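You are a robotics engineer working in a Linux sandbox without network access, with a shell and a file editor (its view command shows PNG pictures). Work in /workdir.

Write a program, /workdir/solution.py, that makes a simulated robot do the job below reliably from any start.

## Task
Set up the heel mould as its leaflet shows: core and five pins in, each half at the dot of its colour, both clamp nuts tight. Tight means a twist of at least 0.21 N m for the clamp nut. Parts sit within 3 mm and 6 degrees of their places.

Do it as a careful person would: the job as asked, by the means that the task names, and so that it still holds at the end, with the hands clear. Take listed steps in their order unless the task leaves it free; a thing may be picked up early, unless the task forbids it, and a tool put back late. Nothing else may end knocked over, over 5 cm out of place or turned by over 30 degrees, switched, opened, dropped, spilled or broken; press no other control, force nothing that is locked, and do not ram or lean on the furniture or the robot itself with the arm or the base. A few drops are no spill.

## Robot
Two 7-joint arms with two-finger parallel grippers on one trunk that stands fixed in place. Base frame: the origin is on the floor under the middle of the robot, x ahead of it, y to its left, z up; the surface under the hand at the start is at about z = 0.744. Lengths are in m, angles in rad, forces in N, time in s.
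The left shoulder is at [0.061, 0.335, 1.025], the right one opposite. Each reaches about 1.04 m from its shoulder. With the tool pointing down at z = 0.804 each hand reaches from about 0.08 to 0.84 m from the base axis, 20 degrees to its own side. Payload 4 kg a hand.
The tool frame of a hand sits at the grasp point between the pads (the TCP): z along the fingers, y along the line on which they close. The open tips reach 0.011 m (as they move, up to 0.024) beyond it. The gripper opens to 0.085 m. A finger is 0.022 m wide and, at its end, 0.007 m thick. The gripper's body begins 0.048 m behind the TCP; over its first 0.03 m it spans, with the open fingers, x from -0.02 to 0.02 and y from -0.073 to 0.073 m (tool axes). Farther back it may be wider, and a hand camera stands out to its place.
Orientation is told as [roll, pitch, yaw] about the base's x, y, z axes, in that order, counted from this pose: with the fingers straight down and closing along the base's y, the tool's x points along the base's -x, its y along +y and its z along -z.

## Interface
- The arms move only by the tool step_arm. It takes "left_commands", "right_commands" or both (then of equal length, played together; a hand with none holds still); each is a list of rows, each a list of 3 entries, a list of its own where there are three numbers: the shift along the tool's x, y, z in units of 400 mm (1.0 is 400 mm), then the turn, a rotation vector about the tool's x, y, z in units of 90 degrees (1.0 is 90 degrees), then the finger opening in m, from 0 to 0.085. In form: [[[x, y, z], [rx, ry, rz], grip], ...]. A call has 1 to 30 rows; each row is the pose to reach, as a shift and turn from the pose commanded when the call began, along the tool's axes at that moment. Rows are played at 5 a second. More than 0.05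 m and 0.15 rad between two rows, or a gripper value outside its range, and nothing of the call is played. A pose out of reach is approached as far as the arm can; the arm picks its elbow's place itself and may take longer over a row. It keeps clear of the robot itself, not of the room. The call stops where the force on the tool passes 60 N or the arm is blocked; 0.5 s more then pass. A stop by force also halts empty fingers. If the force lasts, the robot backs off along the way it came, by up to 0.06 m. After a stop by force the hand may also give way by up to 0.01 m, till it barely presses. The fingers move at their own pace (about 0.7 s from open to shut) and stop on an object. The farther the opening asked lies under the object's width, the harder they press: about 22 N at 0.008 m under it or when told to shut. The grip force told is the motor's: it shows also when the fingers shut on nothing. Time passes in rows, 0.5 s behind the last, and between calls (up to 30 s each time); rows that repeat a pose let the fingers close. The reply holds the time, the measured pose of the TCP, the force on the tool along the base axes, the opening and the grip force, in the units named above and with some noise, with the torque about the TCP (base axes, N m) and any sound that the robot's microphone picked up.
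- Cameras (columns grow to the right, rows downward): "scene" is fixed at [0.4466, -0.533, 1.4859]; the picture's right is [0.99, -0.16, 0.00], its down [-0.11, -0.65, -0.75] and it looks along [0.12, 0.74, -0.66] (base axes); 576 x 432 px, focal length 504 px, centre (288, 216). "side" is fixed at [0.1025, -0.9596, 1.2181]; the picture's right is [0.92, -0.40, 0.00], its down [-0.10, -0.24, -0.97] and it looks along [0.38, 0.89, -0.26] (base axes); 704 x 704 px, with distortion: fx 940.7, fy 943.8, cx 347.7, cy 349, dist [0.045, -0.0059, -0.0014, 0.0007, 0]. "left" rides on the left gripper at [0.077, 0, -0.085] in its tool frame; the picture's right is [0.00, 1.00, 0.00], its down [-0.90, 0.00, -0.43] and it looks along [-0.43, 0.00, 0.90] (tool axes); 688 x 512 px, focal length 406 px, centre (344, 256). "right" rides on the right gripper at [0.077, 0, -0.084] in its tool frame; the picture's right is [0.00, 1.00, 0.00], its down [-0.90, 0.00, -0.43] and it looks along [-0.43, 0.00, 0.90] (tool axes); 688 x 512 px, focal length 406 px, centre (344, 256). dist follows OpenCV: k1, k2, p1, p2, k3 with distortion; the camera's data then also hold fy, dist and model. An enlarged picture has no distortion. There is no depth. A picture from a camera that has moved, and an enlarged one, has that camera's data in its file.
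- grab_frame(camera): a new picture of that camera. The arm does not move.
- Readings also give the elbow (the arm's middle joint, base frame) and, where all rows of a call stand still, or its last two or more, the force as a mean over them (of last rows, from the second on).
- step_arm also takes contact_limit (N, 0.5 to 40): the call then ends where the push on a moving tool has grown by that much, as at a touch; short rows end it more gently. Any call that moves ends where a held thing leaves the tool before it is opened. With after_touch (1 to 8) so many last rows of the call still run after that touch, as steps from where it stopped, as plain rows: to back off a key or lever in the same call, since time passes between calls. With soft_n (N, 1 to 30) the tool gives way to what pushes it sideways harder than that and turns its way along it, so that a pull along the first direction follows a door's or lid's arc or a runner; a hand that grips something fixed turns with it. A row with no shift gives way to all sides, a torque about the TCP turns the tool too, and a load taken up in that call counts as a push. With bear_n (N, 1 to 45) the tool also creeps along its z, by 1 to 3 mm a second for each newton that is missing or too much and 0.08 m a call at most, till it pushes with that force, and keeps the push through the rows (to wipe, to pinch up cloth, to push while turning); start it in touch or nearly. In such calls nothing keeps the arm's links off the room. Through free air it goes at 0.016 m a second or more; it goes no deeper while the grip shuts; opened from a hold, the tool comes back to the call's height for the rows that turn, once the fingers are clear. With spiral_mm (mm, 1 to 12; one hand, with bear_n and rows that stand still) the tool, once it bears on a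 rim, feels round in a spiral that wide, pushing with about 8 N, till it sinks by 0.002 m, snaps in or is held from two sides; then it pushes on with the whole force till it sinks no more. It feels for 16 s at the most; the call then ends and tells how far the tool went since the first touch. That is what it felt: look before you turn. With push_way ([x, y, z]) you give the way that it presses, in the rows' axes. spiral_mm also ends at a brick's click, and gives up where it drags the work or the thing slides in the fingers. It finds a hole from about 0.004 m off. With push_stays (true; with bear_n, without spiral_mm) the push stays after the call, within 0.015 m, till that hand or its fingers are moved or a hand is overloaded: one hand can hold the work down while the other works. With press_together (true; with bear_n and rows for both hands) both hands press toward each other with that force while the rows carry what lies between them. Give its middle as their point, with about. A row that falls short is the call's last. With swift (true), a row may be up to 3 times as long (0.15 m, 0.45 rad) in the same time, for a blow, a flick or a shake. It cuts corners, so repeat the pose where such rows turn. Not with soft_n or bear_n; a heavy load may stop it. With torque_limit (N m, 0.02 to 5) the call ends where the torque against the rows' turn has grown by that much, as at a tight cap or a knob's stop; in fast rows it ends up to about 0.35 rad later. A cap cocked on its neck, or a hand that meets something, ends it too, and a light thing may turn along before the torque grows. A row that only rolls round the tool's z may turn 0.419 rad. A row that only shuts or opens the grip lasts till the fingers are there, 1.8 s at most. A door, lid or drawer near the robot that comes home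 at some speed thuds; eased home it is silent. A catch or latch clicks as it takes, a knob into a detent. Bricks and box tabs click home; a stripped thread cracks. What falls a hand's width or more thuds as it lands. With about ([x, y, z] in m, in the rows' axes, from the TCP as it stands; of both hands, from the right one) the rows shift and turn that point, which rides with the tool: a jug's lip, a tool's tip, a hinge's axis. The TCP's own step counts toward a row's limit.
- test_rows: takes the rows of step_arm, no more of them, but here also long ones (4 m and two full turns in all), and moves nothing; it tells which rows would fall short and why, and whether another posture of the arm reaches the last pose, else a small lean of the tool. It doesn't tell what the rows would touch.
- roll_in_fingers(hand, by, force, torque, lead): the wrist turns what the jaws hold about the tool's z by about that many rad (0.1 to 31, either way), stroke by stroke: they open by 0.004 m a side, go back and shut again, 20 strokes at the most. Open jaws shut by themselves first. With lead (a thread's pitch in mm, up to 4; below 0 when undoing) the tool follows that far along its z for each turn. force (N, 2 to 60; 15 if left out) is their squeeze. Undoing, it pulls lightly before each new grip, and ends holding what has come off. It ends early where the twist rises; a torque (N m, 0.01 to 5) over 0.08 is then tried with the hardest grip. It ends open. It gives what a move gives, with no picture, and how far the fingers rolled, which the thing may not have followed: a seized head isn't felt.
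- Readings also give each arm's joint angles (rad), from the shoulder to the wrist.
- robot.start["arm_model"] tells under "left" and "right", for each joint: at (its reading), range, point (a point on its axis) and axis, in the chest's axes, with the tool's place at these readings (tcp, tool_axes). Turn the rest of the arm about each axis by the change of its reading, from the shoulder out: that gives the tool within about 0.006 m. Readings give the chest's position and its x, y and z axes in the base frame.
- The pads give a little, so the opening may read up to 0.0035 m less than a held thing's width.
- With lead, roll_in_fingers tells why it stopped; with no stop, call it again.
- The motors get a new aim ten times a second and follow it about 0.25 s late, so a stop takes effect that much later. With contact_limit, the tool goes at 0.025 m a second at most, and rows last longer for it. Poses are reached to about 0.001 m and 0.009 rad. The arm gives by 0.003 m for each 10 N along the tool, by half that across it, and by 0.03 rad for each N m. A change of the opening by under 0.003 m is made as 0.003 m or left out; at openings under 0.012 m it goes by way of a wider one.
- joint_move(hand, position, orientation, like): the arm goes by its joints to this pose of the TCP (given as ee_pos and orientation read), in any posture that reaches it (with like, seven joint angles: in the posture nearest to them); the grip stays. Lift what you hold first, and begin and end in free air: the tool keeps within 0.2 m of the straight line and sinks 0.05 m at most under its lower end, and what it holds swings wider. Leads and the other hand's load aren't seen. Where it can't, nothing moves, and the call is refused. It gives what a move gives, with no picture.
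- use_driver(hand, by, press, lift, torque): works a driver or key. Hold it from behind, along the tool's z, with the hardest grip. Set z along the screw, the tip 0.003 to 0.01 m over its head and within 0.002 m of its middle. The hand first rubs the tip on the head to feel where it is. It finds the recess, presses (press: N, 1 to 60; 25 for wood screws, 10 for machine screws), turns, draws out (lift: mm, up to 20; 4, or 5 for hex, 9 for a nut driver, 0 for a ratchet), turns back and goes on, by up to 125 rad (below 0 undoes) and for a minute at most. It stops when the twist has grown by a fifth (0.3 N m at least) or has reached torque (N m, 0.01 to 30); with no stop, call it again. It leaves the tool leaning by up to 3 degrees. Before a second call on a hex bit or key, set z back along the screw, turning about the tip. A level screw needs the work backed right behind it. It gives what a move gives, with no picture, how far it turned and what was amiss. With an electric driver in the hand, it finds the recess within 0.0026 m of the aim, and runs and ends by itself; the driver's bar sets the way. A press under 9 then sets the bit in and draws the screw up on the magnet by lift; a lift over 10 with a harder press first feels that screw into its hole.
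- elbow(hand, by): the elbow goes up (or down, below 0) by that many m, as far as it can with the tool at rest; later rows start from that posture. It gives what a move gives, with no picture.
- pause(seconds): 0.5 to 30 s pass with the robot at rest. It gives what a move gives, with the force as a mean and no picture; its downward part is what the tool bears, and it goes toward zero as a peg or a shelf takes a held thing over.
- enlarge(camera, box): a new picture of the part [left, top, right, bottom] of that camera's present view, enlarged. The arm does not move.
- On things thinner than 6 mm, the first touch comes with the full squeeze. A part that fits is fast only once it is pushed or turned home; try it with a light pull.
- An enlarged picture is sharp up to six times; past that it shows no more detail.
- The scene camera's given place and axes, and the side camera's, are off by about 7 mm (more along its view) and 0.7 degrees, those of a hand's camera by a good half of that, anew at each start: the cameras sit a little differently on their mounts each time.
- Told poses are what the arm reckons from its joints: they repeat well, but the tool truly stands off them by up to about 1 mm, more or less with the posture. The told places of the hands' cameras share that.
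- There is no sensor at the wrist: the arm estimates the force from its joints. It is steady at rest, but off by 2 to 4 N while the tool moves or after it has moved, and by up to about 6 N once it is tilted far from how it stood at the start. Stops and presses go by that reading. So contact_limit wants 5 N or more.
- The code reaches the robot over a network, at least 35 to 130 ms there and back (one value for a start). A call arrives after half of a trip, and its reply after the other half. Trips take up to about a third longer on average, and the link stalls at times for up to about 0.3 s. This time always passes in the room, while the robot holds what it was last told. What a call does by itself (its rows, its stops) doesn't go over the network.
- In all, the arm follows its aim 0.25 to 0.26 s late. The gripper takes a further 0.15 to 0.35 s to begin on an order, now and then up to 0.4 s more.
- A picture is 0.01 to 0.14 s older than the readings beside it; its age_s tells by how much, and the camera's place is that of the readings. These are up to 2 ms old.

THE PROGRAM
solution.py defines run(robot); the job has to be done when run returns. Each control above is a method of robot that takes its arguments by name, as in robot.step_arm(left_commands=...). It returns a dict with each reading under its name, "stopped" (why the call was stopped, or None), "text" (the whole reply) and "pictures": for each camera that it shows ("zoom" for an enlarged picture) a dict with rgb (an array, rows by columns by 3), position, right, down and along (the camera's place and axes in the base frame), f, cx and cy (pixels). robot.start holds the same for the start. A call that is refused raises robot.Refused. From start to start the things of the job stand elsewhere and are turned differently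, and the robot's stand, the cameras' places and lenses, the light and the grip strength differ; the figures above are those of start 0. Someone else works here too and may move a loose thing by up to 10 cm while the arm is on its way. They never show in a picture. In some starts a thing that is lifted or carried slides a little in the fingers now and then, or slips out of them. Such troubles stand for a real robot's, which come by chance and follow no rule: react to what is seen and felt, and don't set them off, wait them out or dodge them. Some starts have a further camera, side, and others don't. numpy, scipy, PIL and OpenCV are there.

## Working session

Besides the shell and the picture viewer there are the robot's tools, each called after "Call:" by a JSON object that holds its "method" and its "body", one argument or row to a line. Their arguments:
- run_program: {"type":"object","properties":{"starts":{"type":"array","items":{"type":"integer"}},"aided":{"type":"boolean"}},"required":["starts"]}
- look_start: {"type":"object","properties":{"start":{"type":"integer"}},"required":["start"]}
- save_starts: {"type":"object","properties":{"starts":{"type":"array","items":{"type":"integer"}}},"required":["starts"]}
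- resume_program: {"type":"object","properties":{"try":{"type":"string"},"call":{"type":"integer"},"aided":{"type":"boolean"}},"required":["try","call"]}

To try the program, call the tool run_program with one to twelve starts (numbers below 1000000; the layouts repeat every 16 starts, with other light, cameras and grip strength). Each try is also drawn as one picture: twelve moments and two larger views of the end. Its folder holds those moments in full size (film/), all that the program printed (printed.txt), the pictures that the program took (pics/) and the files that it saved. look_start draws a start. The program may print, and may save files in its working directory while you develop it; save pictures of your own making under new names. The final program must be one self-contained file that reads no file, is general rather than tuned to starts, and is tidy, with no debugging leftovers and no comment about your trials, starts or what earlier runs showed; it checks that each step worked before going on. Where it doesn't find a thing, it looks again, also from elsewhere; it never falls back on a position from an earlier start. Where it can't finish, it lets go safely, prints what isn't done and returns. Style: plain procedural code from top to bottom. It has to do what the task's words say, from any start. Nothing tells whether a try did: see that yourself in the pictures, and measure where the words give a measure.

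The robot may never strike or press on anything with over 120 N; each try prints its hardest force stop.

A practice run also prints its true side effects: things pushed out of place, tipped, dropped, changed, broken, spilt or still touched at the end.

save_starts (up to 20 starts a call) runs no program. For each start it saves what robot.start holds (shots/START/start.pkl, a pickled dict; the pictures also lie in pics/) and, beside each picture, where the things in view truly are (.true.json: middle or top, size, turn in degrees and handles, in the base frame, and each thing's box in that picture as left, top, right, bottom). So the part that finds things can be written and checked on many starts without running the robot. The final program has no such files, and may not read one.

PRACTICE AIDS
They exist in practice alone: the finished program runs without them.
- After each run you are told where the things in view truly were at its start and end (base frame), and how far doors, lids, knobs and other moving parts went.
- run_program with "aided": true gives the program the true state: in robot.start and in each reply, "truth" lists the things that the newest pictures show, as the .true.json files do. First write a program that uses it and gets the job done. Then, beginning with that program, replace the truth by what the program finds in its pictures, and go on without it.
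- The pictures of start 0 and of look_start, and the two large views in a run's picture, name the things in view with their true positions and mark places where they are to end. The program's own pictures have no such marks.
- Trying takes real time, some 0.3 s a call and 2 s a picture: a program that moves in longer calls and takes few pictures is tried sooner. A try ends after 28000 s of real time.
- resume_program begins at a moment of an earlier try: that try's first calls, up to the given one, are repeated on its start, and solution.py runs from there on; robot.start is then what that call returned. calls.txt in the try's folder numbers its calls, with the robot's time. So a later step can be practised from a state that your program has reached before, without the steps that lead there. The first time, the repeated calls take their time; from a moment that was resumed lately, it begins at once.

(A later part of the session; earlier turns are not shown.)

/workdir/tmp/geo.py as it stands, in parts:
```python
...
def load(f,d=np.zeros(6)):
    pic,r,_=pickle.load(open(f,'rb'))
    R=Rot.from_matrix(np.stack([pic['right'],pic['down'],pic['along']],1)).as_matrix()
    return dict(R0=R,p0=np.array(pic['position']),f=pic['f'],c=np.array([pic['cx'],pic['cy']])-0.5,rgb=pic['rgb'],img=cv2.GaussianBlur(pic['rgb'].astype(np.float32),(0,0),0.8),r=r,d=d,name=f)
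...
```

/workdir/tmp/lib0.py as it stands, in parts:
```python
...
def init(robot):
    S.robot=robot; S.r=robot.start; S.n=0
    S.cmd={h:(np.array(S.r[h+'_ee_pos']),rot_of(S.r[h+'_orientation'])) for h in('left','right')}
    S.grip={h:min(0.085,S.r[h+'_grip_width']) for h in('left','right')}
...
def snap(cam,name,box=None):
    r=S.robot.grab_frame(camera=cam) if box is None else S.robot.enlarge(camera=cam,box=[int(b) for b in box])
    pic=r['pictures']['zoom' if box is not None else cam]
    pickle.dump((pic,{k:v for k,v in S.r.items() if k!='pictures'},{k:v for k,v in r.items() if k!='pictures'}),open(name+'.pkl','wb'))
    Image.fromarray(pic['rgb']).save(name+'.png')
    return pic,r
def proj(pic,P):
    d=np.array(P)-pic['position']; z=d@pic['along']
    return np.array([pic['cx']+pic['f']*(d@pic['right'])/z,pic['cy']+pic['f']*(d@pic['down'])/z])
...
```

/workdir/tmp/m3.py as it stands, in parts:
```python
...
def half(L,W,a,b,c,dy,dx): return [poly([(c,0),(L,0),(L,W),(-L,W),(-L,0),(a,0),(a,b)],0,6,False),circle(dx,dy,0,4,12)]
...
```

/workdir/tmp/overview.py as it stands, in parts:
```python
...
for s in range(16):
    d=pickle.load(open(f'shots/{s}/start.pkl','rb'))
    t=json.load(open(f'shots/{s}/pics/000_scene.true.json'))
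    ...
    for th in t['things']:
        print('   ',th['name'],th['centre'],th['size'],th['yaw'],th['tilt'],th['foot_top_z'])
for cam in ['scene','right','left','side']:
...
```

View /workdir/tmp/a.png

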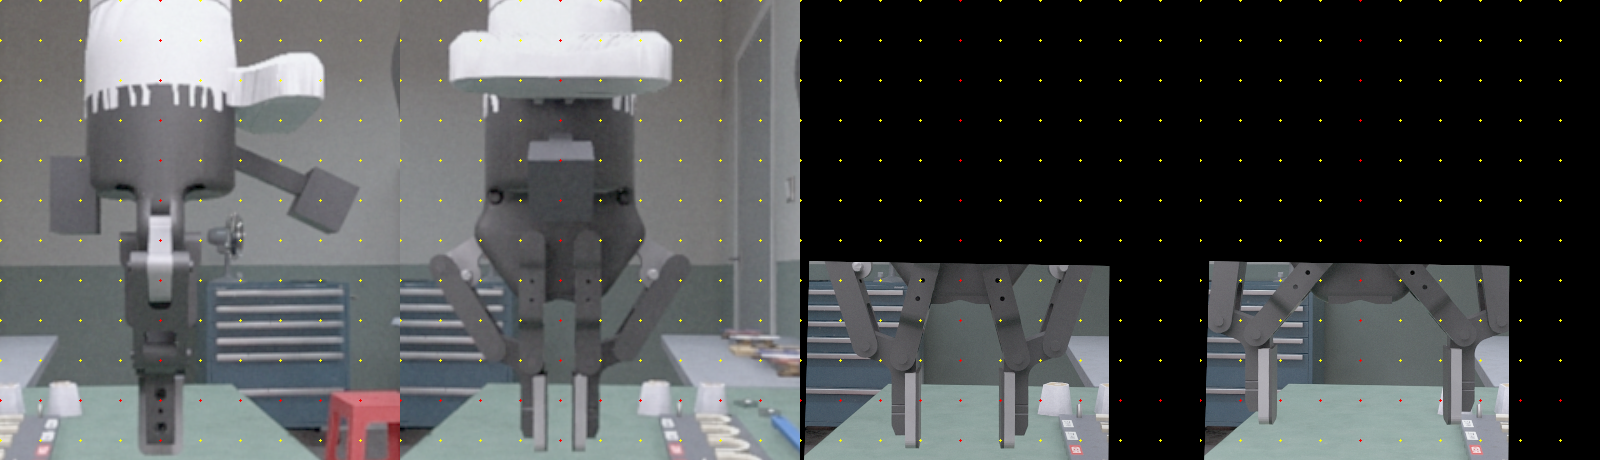

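```bash
cd /workdir; df -h . | tail -1; mkdir -p src; cat > src/a_shapes.py <<'E'
"""Set up the heel mould: core, five pins, chase frame, two halves, top plate, bush, two nuts.

Things are found by fitting their edges to pictures from the hand cameras. Poses are 4 x 4
matrices in the robot's base frame, in metres; drawings of the parts are in millimetres.
"""
from types import SimpleNamespace as Record

import cv2
import numpy as np
from scipy.optimize import least_squares
from scipy.spatial import ConvexHull, cKDTree
from scipy.spatial.transform import Rotation

MM = 0.001
DEG = np.pi / 180
HANDS = ("left", "right")
UP = np.array([0.0, 0.0, 1.0])


# ---------------------------------------------------------------- poses

def pose_of(shift=(0, 0, 0), turn=(0, 0, 0)):
    pose = np.eye(4)
    pose[:3, :3] = cv2.Rodrigues(np.array(turn, float))[0]
    pose[:3, 3] = shift
    return pose


def yawed(angle):
    return pose_of(turn=(0, 0, angle))


def shifted(pose, shift):
    return pose_of(shift) @ pose


def raised(pose, height):
    return shifted(pose, height * UP)


def inverse(pose):
    return np.linalg.inv(pose)


def apply(pose, points):
    return points @ pose[:3, :3].T + pose[:3, 3]


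def turn_between(a, b):
    """Rotation vector, in the axes of pose a, that turns a into b."""
    return Rotation.from_matrix(a[:3, :3].T @ b[:3, :3]).as_rotvec()


def length(vectors):
    return np.linalg.norm(vectors, axis=-1)


def unit(vectors):
    return vectors / (length(vectors)[..., None] + 1e-12)


DOWN = pose_of(turn=(0, np.pi, 0))


# ---------------------------------------------------------------- drawings of the parts
# The mould's frame: origin on top of the base plate, x towards the pocket's round end,
# y towards the blue dot. Every other part has its origin on its underside.

PLATE_HEIGHT = 22.2 * MM
PIN_HOLES = [(-20.3, 17.6), (-20.3, -17.6), (22.0, 0.0), (11.5, 16.3), (11.5, -16.3)]
STUDS = [(65.0, 0.0), (-65.0, 0.0)]
RACK_HOLES = [(32.0 * i, 0.0) for i in range(-2, 3)]


def circle(radius, x=0.0, y=0.0, corners=24):
    angles = np.arange(corners) * 2 * np.pi / corners
    return np.c_[x + radius * np.cos(angles), y + radius * np.sin(angles)]


def mirrored(half):
    return np.array(list(half) + [(x, -y) for x, y in half[::-1] if y], float)


def slab(x, y, cut_x=0.0, cut_y=0.0):
    corners = [(x, y - cut_y), (x - cut_x, y), (cut_x - x, y), (-x, y - cut_y)]
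    return mirrored(list(dict.fromkeys(corners)))


def line(outline, z, pitch=4.0):
    """Points along a closed outline, each with its direction."""
    rows = []
    for a, b in zip(outline, np.roll(outline, -1, axis=0)):
        count = max(1, int(length(b - a) / pitch))
        rows += [[*(a + (b - a) * (i + 0.5) / count), z, *unit(b - a), 0] for i in range(count)]
    return np.array(rows)


def rim(radius, z, x=0.0, y=0.0):
    return line(circle(radius * 1.008, x, y), z)[::1 if radius > 8 else 2]


def solid_of(corners):
    planes = np.unique(ConvexHull(corners).equations.round(6), axis=0)
    return Record(corners=corners, planes=planes)


def skin_of(outline, low, high):
    """Points on the faces of a convex prism, each with its outward normal."""
    pitch = min(3.0, np.ptp(outline, axis=0).min() / 3)
    border = line(outline, 0, 3.0)
    outward = np.c_[border[:, 4], -border[:, 3], border[:, 5]]
    outward *= np.sign(((border[:, :2] - outline.mean(0)) * outward[:, :2]).sum(1))[:, None]
    rows = [np.c_[border[:, :3] + z * UP, outward]
            for z in np.linspace(low, high, int((high - low) / 5) + 2)]
    xs, ys = (np.arange(a + pitch / 2, b, pitch) for a, b in zip(outline.min(0), outline.max(0)))
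    contour = outline.astype(np.float32)
    inner = [(x, y) for x in xs for y in ys if cv2.pointPolygonTest(contour, (x, y), True) > 0.5]
    rows += [np.array([(x, y, z, 0, 0, way) for x, y in inner]) for z, way in ((low, -1), (high, 1))]
    return np.vstack(rows)


def shape_of(colour, prisms, lines, anchor, posts=(), dots=(), turns=1, tilts=(0,), holds=()):
    """A part's model.

    prisms: convex (outline, low, high). lines: its edges. posts: upright cylinders or corners
    (x, y, radius, low, high). anchor: (point, colour, radius) of a patch that is easy to spot.
    dots: (point, colour). turns: its symmetry about z, 0 if round. tilts: angles about y at
    which it can rest. holds: (x, y, level of the fingertips, closing direction, width, way up).
    """
    prisms = [(np.array(outline, float), low, high) for outline, low, high in prisms]
    solids = [solid_of(MM * np.array([(x, y, z) for x, y in outline for z in (low, high)]))
              for outline, low, high in prisms]
    corners = np.vstack([solid.corners for solid in solids])
    middle = (corners.min(0) + corners.max(0)) / 2
    skin = np.vstack([skin_of(*prism) for prism in prisms])
    edges = np.vstack(lines)
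    return Record(colour=colour, solids=solids, corners=corners, middle=middle,
                  radius=length(corners - middle).max(), skin=MM * skin[:, :3], normals=skin[:, 3:],
                  edges=np.c_[MM * edges[:, :3], edges[:, 3:]], posts=MM * np.array(posts),
                  anchor=(MM * np.array(anchor[0]), anchor[1], MM * anchor[2]),
                  dots=[(MM * np.array(point), shade) for point, shade in dots],
                  turns=turns, tilts=tilts, holds=holds)


def base_shape():
    outline = slab(105, 75, 8, 8)
    bolts = [(circle(6, x, y, 6), 0, 4) for x in (-92, 92) for y in (-61, 61)]
    studs = [(circle(radius, x, y, 12), low, high) for x, y in STUDS
             for radius, low, high in ((5.6, 0, 24), (4.1, 24, 54))]
    return shape_of(
        "grey", [(outline, -22, 0)] + bolts + studs,
        [line(outline, 0, 8), rim(4, 0, 0, 64), rim(4, 0, 0, -64)]
        + [rim(3.4, 0, x, y) for x, y in PIN_HOLES] + [rim(2.9, 54, x, y) for x, y in STUDS],
        ((0, -64, 0), "red", 4), dots=[((0, -64, 0), "red"), ((0, 64, 0), "blue")])


def core_shape():
    outline = mirrored([(-20.9, 11.8), (-1.05, 12.7), (5.2, 11.75), (9.8, 9.05), (12.75, 4.85), (13.75, 0)])
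    face = mirrored([(-19.25, 10.75), (-1.1, 11.45), (4.5, 10.6), (8.6, 8.15), (11.15, 4.4), (12.05, 0)])
    return shape_of(
        "brass", [(outline, 1.5, 25), (face, 0, 26.5)],
        [line(face, 26.5, 2), line(outline, 25, 2), line(outline, 1.5, 2)],
        ((-3.5, 0, 15), "brass", 15), posts=[(-20.9, y, 0, 2, 25) for y in (-11.8, 11.8)],
        holds=[(-3, 0, 15, 0, 25.4, 1)])


def pin_shape():
    return shape_of(
        "steel", [(circle(2, corners=12), 0, 30)], [rim(1.3, 30), rim(1.3, 0)],
        ((0, 0, 15), "steel", 4), posts=[(0, 0, 2, 1, 29)], turns=0,
        holds=[(0, 0, 21, angle, 4, 1) for angle in range(0, 180, 15)])


def frame_shape():
    outline = slab(82.1, 51.8, 30.1, 21.8)
    end = mirrored([(82.1, 30), (52, 51.8), (43.6, 51.8)])
    bar = np.array([(-43.6, 40.6), (43.6, 40.6), (43.6, 51.8), (-43.6, 51.8)])
    return shape_of(
        "blue", [(piece * side, 0, 13) for piece in (end, bar) for side in (-1, 1)],
        [line(outline, 13, 5), line(outline, 0, 8), line(slab(43.6, 40.6), 0, 6)]
        + [rim(5.9, 13, x, y) for x, y in STUDS],
        ((0, 0, 10), "blue", 75), turns=2,
        holds=[(0, y, 1.8, 0, 11.2, 1) for y in (-46.2, 46.2)])


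def half_shape(colour, side):
    arc = [(4.5 + 25.4 * np.sin(a), 25.4 * np.cos(a)) for a in np.linspace(0, np.pi / 2, 7)]
    cavity = [(-30.2, 23.6)] + arc
    outline = [(-30.2, 0)] + cavity + [(42.8, 0), (42.8, 39.7), (-42.8, 39.7), (-42.8, 0)]
    pieces = [[a, b, (b[0], 39.7), (a[0], 39.7)] for a, b in zip(cavity[:4], cavity[1:5])]
    pieces += [[a, b, (42.8, b[1]), (42.8, a[1])] for a, b in zip(cavity[4:], cavity[5:])]
    pieces += [[cavity[4], (42.8, cavity[4][1]), (42.8, 39.7), (cavity[4][0], 39.7)],
               [(-42.8, 0), (-30.2, 0), (-30.2, 39.7), (-42.8, 39.7)]]
    outline = np.array(outline) * (1, side)
    dot = (0, 32.6 * side, 26)
    return shape_of(
        "grey", [(np.array(piece) * (1, side), 0, 26) for piece in pieces],
        [line(outline, 26, 3), line(outline, 0, 9), rim(4, 26, *dot[:2])],
        (dot, colour, 4), dots=[(dot, colour)], holds=[(-4.4, 32.3 * side, 16, 0, 15, 1)])


def top_shape():
    outline = slab(82.1, 29.1, 10.1, 10.1)
    return shape_of(
        "grey", [(outline, 0, 14)],
        [line(outline, 14), line(outline, 0, 12), rim(7.4, 14)] + [rim(5.75, 14, x, y) for x, y in STUDS],
        ((0, 0, 14), "grey", 40), turns=2, holds=[(0, 0, 2.5, 0, 58.2, 1)])


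def bush_shape():
    return shape_of(
        "brass", [(circle(4.8), 0, 1.2), (circle(6), 1.2, 13.5), (circle(13), 13.5, 24.4), (circle(11.8), 24.4, 25.6)],
        [rim(4.8, 0), rim(6, 13.5), rim(13, 13.5), rim(13, 24.4), rim(11.8, 25.6), rim(5.6, 25.6)],
        ((0, 0, 16), "brass", 13), posts=[(0, 0, 6, 1.2, 13.5), (0, 0, 13, 13.5, 24.4)],
        turns=0, tilts=(0, 61, 90, 180),
        holds=[(0, 0, level, angle, width, way) for angle in range(0, 180, 15)
               for level, width, way in ((15, 26, 1), (11.5, 12, -1))])


def nut_shape():
    angles = np.arange(56) * 2 * np.pi / 56
    outline = circle(1, corners=56) * (14.02 + 1.05 * np.cos(7 * angles))[:, None]
    return shape_of(
        "red", [(circle(9), 0, 4), (circle(14.6), 4, 18)], [line(outline, 18), rim(4.32, 18)],
        ((0, 0, 13), "red", 14), turns=7,
        holds=[(0, 0, 6, angle, 28.9, 1) for angle in range(0, 180, 15)])


def rack_shape():
    return shape_of(
        "wood", [(slab(80, 15), 0, 16)],
        [line(slab(80, 15), 16), line(slab(80, 15), 0, 8)] + [rim(3.25, 16, x, y) for x, y in RACK_HOLES],
        ((0, 0, 12), "wood", 55), turns=2)


def stand_shape():
    return shape_of(
        "wood", [(slab(20, 20), 0, 20)], [line(slab(20, 20), 20), line(slab(20, 20), 0, 8), rim(7, 20)],
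        ((0, 0, 12), "wood", 22), turns=4)


SHAPES = {"base plate": base_shape(), "pin rack": rack_shape(), "bush stand": stand_shape(),
          "core": core_shape(), "pin": pin_shape(), "chase frame": frame_shape(),
          "red half": half_shape("red", -1), "blue half": half_shape("blue", 1),
          "top plate": top_shape(), "sprue bush": bush_shape(), "clamp nut": nut_shape()}


def resting(shape, tilt, yaw):
    """Pose of a part that rests on the plane z = 0 with its middle over the origin."""
    pose = yawed(yaw) @ pose_of(turn=(0, tilt * DEG, 0))
    return shifted(pose, -np.r_[apply(pose, shape.middle)[:2], apply(pose, shape.corners)[:, 2].min()])


def tip_reach(opening):
    """How far the fingertips stand beyond the TCP; they swing on links 57 mm long."""
    return np.sqrt(0.057 ** 2 - (opening / 2 - 0.006) ** 2) - 0.033


def gripper_boxes(opening):
    """(low, high) corners in the tool frame: six boxes of the fingers, then the hand."""
    gap, tip = opening / 2 / MM, tip_reach(opening) / MM
    finger = [((-11, gap, tip - 38), (11, gap + 7, tip)),
              ((-8, gap + 7, tip - 38), (8, gap + 14, tip - 6)),
              ((-17, max(gap - 12, min(gap, 6)), -50), (17, min(gap + 42, 76), tip - 38))]
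    other = [((x0, -y1, z0), (x1, -y0, z1)) for (x0, y0, z0), (x1, y1, z1) in finger]
    hand = [((-20, -74, -100), (20, 74, -48)), ((-40, -40, -300), (40, 40, -98)),
            ((35, -15, -125), (92, 15, -83)), ((35, -15, -125), (100, 15, -98)),
            ((-56, -15, -123), (-30, 15, -83)), ((30, -49, -175), (83, 49, -138))]
    return MM * np.array(finger + other + hand)


def box_corners(boxes):
    picks = np.array([(i, j, k) for i in (0, 1) for j in (0, 1) for k in (0, 1)])
    return boxes[:, picks, (0, 1, 2)]
E
cat > src/b_vision.py <<'E'


# ---------------------------------------------------------------- pictures

DIRECTIONS = 12


def told_pose(picture):
    axes = np.stack([picture["right"], picture["down"], picture["along"]], axis=1)
    return pose_of(picture["position"], Rotation.from_matrix(axes).as_rotvec())


def chroma_of(image):
    """Red and blue, each as the logarithm of its ratio to green."""
    levels = np.log(image + 6.0)
    return levels[..., ::2] - levels[..., 1:2]


def view_of(picture, arm, opening):
    """A hand camera's picture, with its corrected pose and the fingers that stand in it."""
    told = told_pose(picture)
    boxes = gripper_boxes(opening)[:6] + MM * np.array([[-0.8], [0.8]])
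    corners = box_corners(boxes)
    fingers = Record(solids=[solid_of(box) for box in corners], middle=np.zeros(3), radius=0.1)
    return Record(image=cv2.GaussianBlur(picture["rgb"].astype(np.float32), (0, 0), 0.8),
                  told=told, pose=told @ arm.correction, tool=told @ inverse(arm.mount),
                  f=picture["f"], centre=np.array([picture["cx"], picture["cy"]]) - 0.5,
                  size=np.array(picture["rgb"].shape[1::-1]), fingers=fingers,
                  bench_chroma=arm.bench_chroma, masks={}, responses={})


def project(view, points):
    local = (points - view.pose[:3, 3]) @ view.pose[:3, :3]
    return local[..., :2] / np.maximum(local[..., 2:], 0.01) * view.f + view.centre


def unproject(view, pixel, height):
    ray = view.pose[:3, :3] @ np.r_[(pixel - view.centre) / view.f, 1]
    return view.pose[:3, 3] + ray * (height - view.pose[2, 3]) / min(ray[2], -0.05)


def pixel_size(view, point):
    return max((point - view.pose[:3, 3]) @ view.pose[:3, 2], 0.03) / view.f


def in_picture(view, pixels):
    return ((pixels > 3) & (pixels < view.size - 4)).all(axis=-1)


def sample(image, pixels):
    columns = np.clip(np.rint(pixels[..., 0]), 0, image.shape[1] - 1).astype(int)
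    rows = np.clip(np.rint(pixels[..., 1]), 0, image.shape[0] - 1).astype(int)
    return image[rows, columns]


def mask_of(view, colour):
    """Pixels of a colour, judged against the bench's green, which takes out the colour cast."""
    if not view.masks:
        red, blue = np.moveaxis(chroma_of(view.image) - view.bench_chroma, 2, 0)
        glare = (view.image.min(axis=2) > 175) & (view.image.max(axis=2) > 215) & (red > 0.1)
        bench = (red + blue < 0.22) & (red < 0.17) & (abs(blue) < 0.17) & ~glare
        view.masks.update(
            bench=bench, steel=np.ones_like(bench),
            grey=(red + blue > 0.22) & (red > 0.08) & (red < 0.42) & (blue < 0.36) & (blue > -0.02) | glare,
            red=(red > 0.45) & (blue > -0.08), blue=(blue - red > 0.25) & (blue > 0.22),
            brass=(red > 0.12) & (blue < -0.1) & (red + blue < 0.25) | glare,
            wood=(red > 0.36) & (red < 0.9) & (blue < 0.03) & (red + blue > 0.05))
    return view.masks[colour]


def silhouette(view, bodies):
    """Pixels covered by any of the (shape, pose) bodies."""
    mask = np.zeros(view.image.shape[:2], np.uint8)
    for shape, pose in bodies:
        for solid in shape.solids:
            pixels = np.clip(project(view, apply(pose, solid.corners)), -5000, 5000)
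            cv2.fillConvexPoly(mask, cv2.convexHull(np.rint(pixels).astype(np.int32)), 1)
    return mask > 0


def disc(radius):
    return cv2.getStructuringElement(cv2.MORPH_ELLIPSE, (2 * int(radius) + 1,) * 2)


def grown(mask, radius):
    return cv2.dilate(mask.astype(np.uint8), disc(radius)) > 0


def hidden(eye, points, bodies):
    """Which points have one of the (shape, pose) bodies between them and the eye."""
    result = np.zeros(len(points), bool)
    sight = unit(points - eye)
    for shape, pose in bodies:
        towards = apply(pose, shape.middle) - eye
        near = np.flatnonzero(towards @ towards - (sight @ towards) ** 2 < shape.radius ** 2)
        if not len(near):
            continue
        starts = (points[near] - pose[:3, 3]) @ pose[:3, :3]
        rays = (eye - points[near]) @ pose[:3, :3]
        for solid in shape.solids:
            outside = starts @ solid.planes[:, :3].T + solid.planes[:, 3] + 0.2 * MM
            rates = rays @ solid.planes[:, :3].T + 1e-12
            crossing = -outside / rates
            enters = np.where(rates < 0, crossing, 0).max(axis=1)
            leaves = np.where(rates > 0, crossing, 1).min(axis=1)
            result[near] |= enters < leaves
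    return result


def in_sight(view, points, bodies):
    return (in_picture(view, project(view, points))
            & ~hidden(view.pose[:3, 3], points, [(view.fingers, view.tool), *bodies]))


def visible_edges(view, shape, pose, others):
    """The edge points in sight, their pixels and picture normals, and the share that is in sight."""
    eye = (view.pose[:3, 3] - pose[:3, 3]) @ pose[:3, :3]
    rows = [shape.edges]
    for x, y, radius, low, high in shape.posts:
        span = max(np.hypot(eye[0] - x, eye[1] - y), radius, 1e-6)
        bearing, aside = np.arctan2(eye[1] - y, eye[0] - x), np.arccos(radius / span)
        rows += [[(x + radius * np.cos(angle), y + radius * np.sin(angle), z, 0, 0, 1)
                  for z in np.arange(low + 0.5 * MM, high, 1.5 * MM if radius else 4 * MM)]
                 for angle in (bearing - aside, bearing + aside)]
    edges = np.vstack(rows)
    edges = edges[~hidden(eye, edges[:, :3], [(shape, np.eye(4))])]
    points = apply(pose, edges[:, :3])
    seen = in_sight(view, points, others)
    points, tangents = points[seen], edges[seen, 3:] @ pose[:3, :3].T
    pixels = project(view, points)
    along = unit(project(view, points + 0.1 * MM * tangents) - pixels)
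    return points, pixels, along[:, ::-1] * (-1, 1), seen.sum() / max(len(seen), 1)


def edge_offsets(view, pixels, normals, span):
    """Distance along each normal to the likeliest edge within span pixels, and its strength."""
    steps = np.arange(-np.ceil(2 * span) - 2, np.ceil(2 * span) + 3) / 2
    profile = 0
    for aside in (-1.5, 0, 1.5):
        start = pixels + aside * normals[:, ::-1] * (1, -1)
        spots = (start[:, None] + steps[:, None] * normals[:, None]).astype(np.float32)
        profile = profile + cv2.remap(view.image, spots, None, cv2.INTER_LINEAR,
                                      borderMode=cv2.BORDER_REPLICATE) / 3
    slope = length(profile[:, 2:] - profile[:, :-2])
    before, here, after, steps = slope[:, :-2], slope[:, 1:-1], slope[:, 2:], steps[2:-2]
    merit = ((here >= before) & (here > after)) * np.sqrt(here) * np.exp(-(steps / span) ** 2)
    best = np.arange(len(pixels)), merit.argmax(axis=1)
    bend = np.minimum(before[best] - 2 * here[best] + after[best], -1e-6)
    fine = np.clip(0.25 * (before[best] - after[best]) / bend, -0.5, 0.5)
    return steps[best[1]] + fine, here[best] * (merit[best] > 0)


def fit(views, shape, pose, others, spread, span, axes=None):
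    """Refine a pose on the pictures' edges, which are sought span metres around the model's.

    spread: how far the pose may shift along and turn about the axes (upright ones if not given).
    """
    axes = pose_of(apply(pose, shape.middle)) if axes is None else axes
    spread, start, change = np.array(spread), inverse(axes) @ pose, np.zeros(6)
    for share in (1, 1, 0.7, 0.5, 0.35, 0.25, 0.2):
        rows, errors = [], []
        for view in views:
            points, pixels, normals, _ = visible_edges(view, shape, pose, others)
            if len(points) < 6:
                continue
            size = pixel_size(view, points.mean(0))
            within = max(share * span / size, 0.4 * MM / size, 1.5)
            offsets, strengths = edge_offsets(view, pixels, normals, within)
            depths = (points - view.pose[:3, 3]) @ view.pose[:3, 2]
            pull = np.c_[normals * view.f, -(normals * (pixels - view.centre)).sum(1)] / depths[:, None]
            pull = pull @ view.pose[:3, :3].T @ axes[:3, :3]
            row = np.c_[pull, np.cross(apply(inverse(axes), points), pull)] * spread
            rows.append(row[strengths > 4] / (0.4 * within))
            errors.append(offsets[strengths > 4] / (0.4 * within))
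        if not rows:
            break
        rows, errors, step = np.vstack(rows), np.concatenate(errors), np.zeros(6)
        for _ in range(5):
            weighted = rows.T / (1 + (errors - rows @ step) ** 2) ** 2
            step = np.linalg.solve(weighted @ rows + np.eye(6), weighted @ errors - change)
        change += step
        pose = axes @ pose_of(*(change * spread).reshape(2, 3)) @ start
    return pose


def grain_of(shape):
    """The detail at which a part is first searched."""
    return max(shape.radius / 40, 0.5 * MM)


def edge_response(view, scale):
    """How much each pixel of the shrunken picture looks like an edge, for each direction."""
    if scale not in view.responses:
        small = cv2.resize(view.image, None, fx=scale, fy=scale, interpolation=cv2.INTER_AREA)
        dx, dy = (cv2.Sobel(small, cv2.CV_32F, *order) / 8 for order in ((1, 0), (0, 1)))
        cos, sin = (dx * dx - dy * dy).sum(2), 2 * (dx * dy).sum(2)
        power = np.hypot(cos, sin) + 1e-6
        strength = np.sqrt(power) / (np.sqrt(power) + 8)
        view.responses[scale] = np.stack([
            cv2.GaussianBlur(strength * (0.5 + (cos * np.cos(a) + sin * np.sin(a)) / (2 * power)) ** 6, (0, 0), 0.7)
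            for a in np.arange(DIRECTIONS, dtype=np.float32) * 2 * np.pi / DIRECTIONS])
    return view.responses[scale]


def slide(view, shape, pose, others, span):
    """Shift a pose level, by up to span, to where its edges match best. Gives (match, pose)."""
    _, pixels, normals, share = visible_edges(view, shape, pose, others)
    if len(pixels) < 8:
        return 0.0, pose
    middle = apply(pose, shape.middle)
    size = pixel_size(view, middle)
    scale = min(1.0, 2 ** (round(2 * np.log2(size / grain_of(shape))) / 2))
    response = edge_response(view, scale)
    limit = int(np.ceil(span / size * scale))
    steps = np.arange(-limit, limit + 1)
    columns, rows = np.rint((pixels + 0.5) * scale - 0.5).astype(int).T
    ways = np.rint(np.arctan2(normals[:, 1], normals[:, 0]) / np.pi * DIRECTIONS).astype(int) % DIRECTIONS
    rows = np.clip(rows[:, None] + steps, 0, response.shape[1] - 1)
    columns = np.clip(columns[:, None] + steps, 0, response.shape[2] - 1)
    match = response[ways[:, None, None], rows[:, :, None], columns[:, None, :]].mean(axis=0)
    row, column = np.unravel_index(match.argmax(), match.shape)
    spot = unproject(view, project(view, middle) + steps[[column, row]] / scale, middle[2])
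    return match.max() * share ** 0.3, shifted(pose, spot - middle)


def rating(view, shape, pose, others):
    """How well the picture bears out the part at this pose (0 to 1), and the share in sight."""
    points, pixels, normals, share = visible_edges(view, shape, pose, others)
    if len(points) < 8:
        return 0.0, 0.0
    size = pixel_size(view, points.mean(0))
    slack = 0.6 + 0.25 * MM / size
    offsets, strengths = edge_offsets(view, pixels, normals, 2.5 * slack)
    score = np.mean((abs(offsets) < slack) * np.clip(strengths / 4 - 0.5, 0, 1))
    tops = apply(pose, shape.skin[shape.normals @ pose[2, :3] > 0.4])
    tops = tops[::len(tops) // 150 + 1]
    tops = tops[in_sight(view, tops, [(shape, pose), *others])]
    if len(tops):
        score *= min(1.0, sample(mask_of(view, shape.colour), project(view, tops)).mean() / 0.7)
    for point, colour in shape.dots:
        spot = apply(pose, point[None])
        if in_sight(view, spot, others)[0] and not sample(mask_of(view, colour), project(view, spot))[0]:
            score *= 0.3
    return score, share


def overflow(view, shape, pose, others):
    """Share of the part's surroundings that has its colour, as where it is matched on a larger thing."""
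    margin = 1.5 + 1.5 * MM / pixel_size(view, apply(pose, shape.middle))
    inner = grown(silhouette(view, [(shape, pose)]), margin)
    around = grown(inner, margin) & ~inner & ~silhouette(view, others)
    return mask_of(view, shape.colour)[around].mean() if around.any() else 0.0


def level_spread(shape, height=0.1 * MM):
    return [5 * MM, 5 * MM, height, 1e-4, 1e-4, 2 * MM / shape.radius]


def patches(view, colour, radius, height, others):
    """Points at that height where the picture has a patch of this colour and size, plainest first."""
    mask = mask_of(view, colour) & ~grown(silhouette(view, [(view.fingers, view.tool), *others]), 2)
    pixels = radius / pixel_size(view, unproject(view, view.size / 2, height))
    scale = min(1.0, 5 / pixels)
    small = cv2.resize(mask.astype(np.float32), None, fx=scale, fy=scale, interpolation=cv2.INTER_AREA)
    near, far = (cv2.GaussianBlur(small, (0, 0), width * pixels * scale, borderType=cv2.BORDER_CONSTANT)
                 for width in (0.6, 1.2))
    contrast = near - far
    rows, columns = np.nonzero((contrast == cv2.dilate(contrast, disc(3))) & (contrast > 0.04))
    order = np.argsort(-contrast[rows, columns])[:12]
    return [unproject(view, (np.array([columns[i], rows[i]]) + 0.5) / scale - 0.5, height) for i in order]


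def detect(view, shape, floor, others, doubt=0.3 * MM):
    """Places where the part may rest on a surface at height floor, as (score, pose), best first."""
    anchor, colour, radius = shape.anchor
    found = []
    for spot in patches(view, colour, radius, floor + apply(resting(shape, 0, 0), anchor)[2], others):
        near = [(other, pose) for other, pose in others
                if length(apply(pose, other.middle) - spot) < other.radius + shape.radius + 0.03]
        for tilt in shape.tilts:
            turns = shape.turns or (0 if tilt % 180 == 0 else 1)
            step = np.clip(0.005 / shape.radius, 5 * DEG, 12 * DEG)
            guesses = []
            for yaw in np.arange(0, 2 * np.pi / turns, step) if turns else [0]:
                pose = raised(resting(shape, tilt, yaw), floor)
                pose = shifted(pose, (spot - apply(pose, anchor)) * (1, 1, 0))
                guesses.append(slide(view, shape, pose, near, 0.4 * radius + 3 * grain_of(shape)))
            guesses.sort(key=lambda guess: -guess[0])
            for match, pose in guesses[:3]:
                if match > 0.2:
                    pose = fit([view], shape, pose, near, level_spread(shape, doubt), 3 * grain_of(shape))
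                    score, share = rating(view, shape, pose, near)
                    found.append((score * min(1, share / 0.8) * (1 - overflow(view, shape, pose, near)), pose))
    return sorted(found, key=lambda entry: -entry[0])
E
cat > tmp/t1.py <<'E'
import pickle,json,time,sys
exec(open('src/a_shapes.py').read()+open('src/b_vision.py').read())
NAMES={'pin rack':'core pin rack','bush stand':'bush stand','core':'pocket core','chase frame':'chase frame','red half':'red dot mould half','blue half':'blue dot mould half','top plate':'top plate','sprue bush':'sprue bush','clamp nut':'clamp nut'}
ims=[]
COL=dict(bench=(0,60,0),grey=(160,160,160),wood=(40,90,150),brass=(0,220,255),red=(0,0,255),blue=(255,80,0))
for s in map(int,sys.argv[1:]):
    d=pickle.load(open(f'shots/{s}/start.pkl','rb'))
    for h in HANDS:
        t0=time.time()
        tr=json.load(open(f'shots/{s}/pics/000_{h}.true.json'))['things']; floor=tr[0]['foot_top_z'][0]
        pic=d['pictures'][h]; tool=pose_of(d[h+'_ee_pos'],Rotation.from_euler('xyz',d[h+'_orientation']).as_rotvec())@DOWN
        arm=Record(correction=np.eye(4),mount=inverse(tool)@told_pose(pic),bench_chroma=np.median(chroma_of(pic['rgb'][:300].astype(np.float32)).reshape(-1,2),axis=0))
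        v=view_of(pic,arm,0.085); others=[]; out=[]
        im=np.zeros((512,688,3),np.uint8)
        for c,k in COL.items(): im[mask_of(v,c)]=k
        ims.append(cv2.resize(im,None,fx=.6,fy=.6,interpolation=cv2.INTER_AREA))
        for kind in ['base plate','chase frame','red half','blue half','top plate','pin rack','bush stand','clamp nut','core','sprue bush']:
            sh=SHAPES[kind]; f=detect(v,sh,0.744 if kind=='base plate' else floor,others,0.01 if kind=='base plate' else 0.003)
            T=[t['centre'] for t in tr if t['name']==NAMES.get(kind)]
            if kind=='pin rack': T=[tr[3]['centre']]
            good=[(sc,p) for sc,p in f if (not T and length(p[:2,3]-f[0][1][:2,3])<0.012) or any(length(apply(p,sh.middle)[:2]-t[:2])<0.016 for t in T)]
            bad=[sc for sc,p in f if not any(p is q for _,q in good)]
            out.append(f"{kind.split()[0][:4] if kind!='bush stand' else 'stnd'} {good[0][0] if good else 0:.2f}/{bad[0] if bad else 0:.2f}".replace('0.','.')+(f"@{np.degrees(np.arccos(good[0][1][2,2].clip(-1,1))):.0f}" if good and kind=='sprue bush' else ''))
            if good and good[0][0]>0.4: others.append((sh,good[0][1]))
        print(s,h[0],*out,f'{time.time()-t0:.0f}s',flush=True)
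ims=ims[:16]
while len(ims)%4: ims.append(ims[0]*0)
cv2.imwrite('tmp/a.png',np.vstack([np.hstack(ims[i:i+4]) for i in range(0,len(ims),4)]))
E
export OMP_NUM_THREADS=1 OPENBLAS_NUM_THREADS=1; python3 tmp/t1.py 16 18 20 21 23 26 28 29
```

```text
/dev/vda        252G  1.9G   80G   3% /
16 l base .77/.02 chas .60/.00 red .98/.02 blue .97/.04 top .23/.23 pin .91/.00 stnd .00/.00 clam 1.00/.37 core .67/.47 spru .58/.50@90 4s
16 r base .71/.08 chas .95/.00 red .00/.15 blue .96/.00 top .00/.25 pin .85/.05 stnd .93/.25 clam 1.00/.39 core .78/.47 spru .00/.48 4s
18 l base .72/.08 chas .00/.07 red .96/.04 blue .95/.11 top .57/.26 pin .00/.23 stnd .39/.00 clam .00/.35 core .75/.48 spru .85/.28@61 3s
18 r base .71/.22 chas .98/.10 red .95/.26 blue .00/.00 top .00/.29 pin .00/.12 stnd .98/.34 clam 1.00/.49 core .33/.52 spru .83/.45@61 6s
20 l base .89/.06 chas .00/.00 red .96/.25 blue .96/.00 top .87/.45 pin .00/.37 stnd .97/.44 clam .00/.37 core .39/.48 spru .76/.33@0 3s
20 r base .76/.08 chas .92/.08 red .00/.27 blue .95/.00 top .00/.27 pin .00/.58 stnd .95/.32 clam 1.00/.49 core .18/.52 spru .00/.53 6s
21 l base .72/.00 chas .00/.02 red .90/.00 blue .88/.00 top .76/.26 pin .00/.44 stnd .23/.06 clam .91/.00 core .35/.40 spru .00/.34 3s
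21 r base .48/.13 chas .98/.10 red .00/.30 blue .00/.00 top .00/.40 pin .00/.06 stnd .94/.24 clam .93/.49 core .00/.60 spru .79/.50@0 5s
23 l base .84/.09 chas .00/.00 red .97/.06 blue .96/.06 top .79/.14 pin .00/.13 stnd .94/.57 clam .00/.42 core .57/.50 spru .94/.30@180 3s
23 r base .68/.05 chas .99/.11 red .94/.17 blue .00/.00 top .00/.26 pin .37/.26 stnd .92/.38 clam .96/.48 core .00/.43 spru .91/.49@180 6s
26 l base .87/.06 chas .00/.00 red .90/.04 blue .93/.03 top .45/.25 pin .00/.00 stnd .90/.48 clam .44/.28 core .72/.45 spru .00/.32 3s
26 r base .31/.10 chas .98/.05 red .00/.28 blue .00/.00 top .00/.24 pin .00/.22 stnd .89/.30 clam 1.00/.43 core .72/.57 spru .45/.55@0 5s
28 l base .81/.03 chas .00/.24 red .98/.04 blue .96/.00 top .00/.45 pin .95/.00 stnd .16/.24 clam .99/.35 core .78/.38 spru .69/.29@180 5s
28 r base .74/.03 chas .96/.06 red .00/.11 blue .00/.00 top .00/.31 pin .00/.38 stnd .85/.33 clam .99/.39 core .73/.54 spru .63/.30@0 5s
29 l base .87/.04 chas .78/.00 red .96/.13 blue .97/.00 top .81/.20 pin .93/.00 stnd .88/.00 clam 1.00/.34 core .55/.40 spru .70/.44@180 4s
29 r base .85/.03 chas .99/.07 red .00/.16 blue .71/.00 top .00/.31 pin .00/.51 stnd .92/.52 clam 1.00/.49 core .30/.55 spru .69/.45@90 6s
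```

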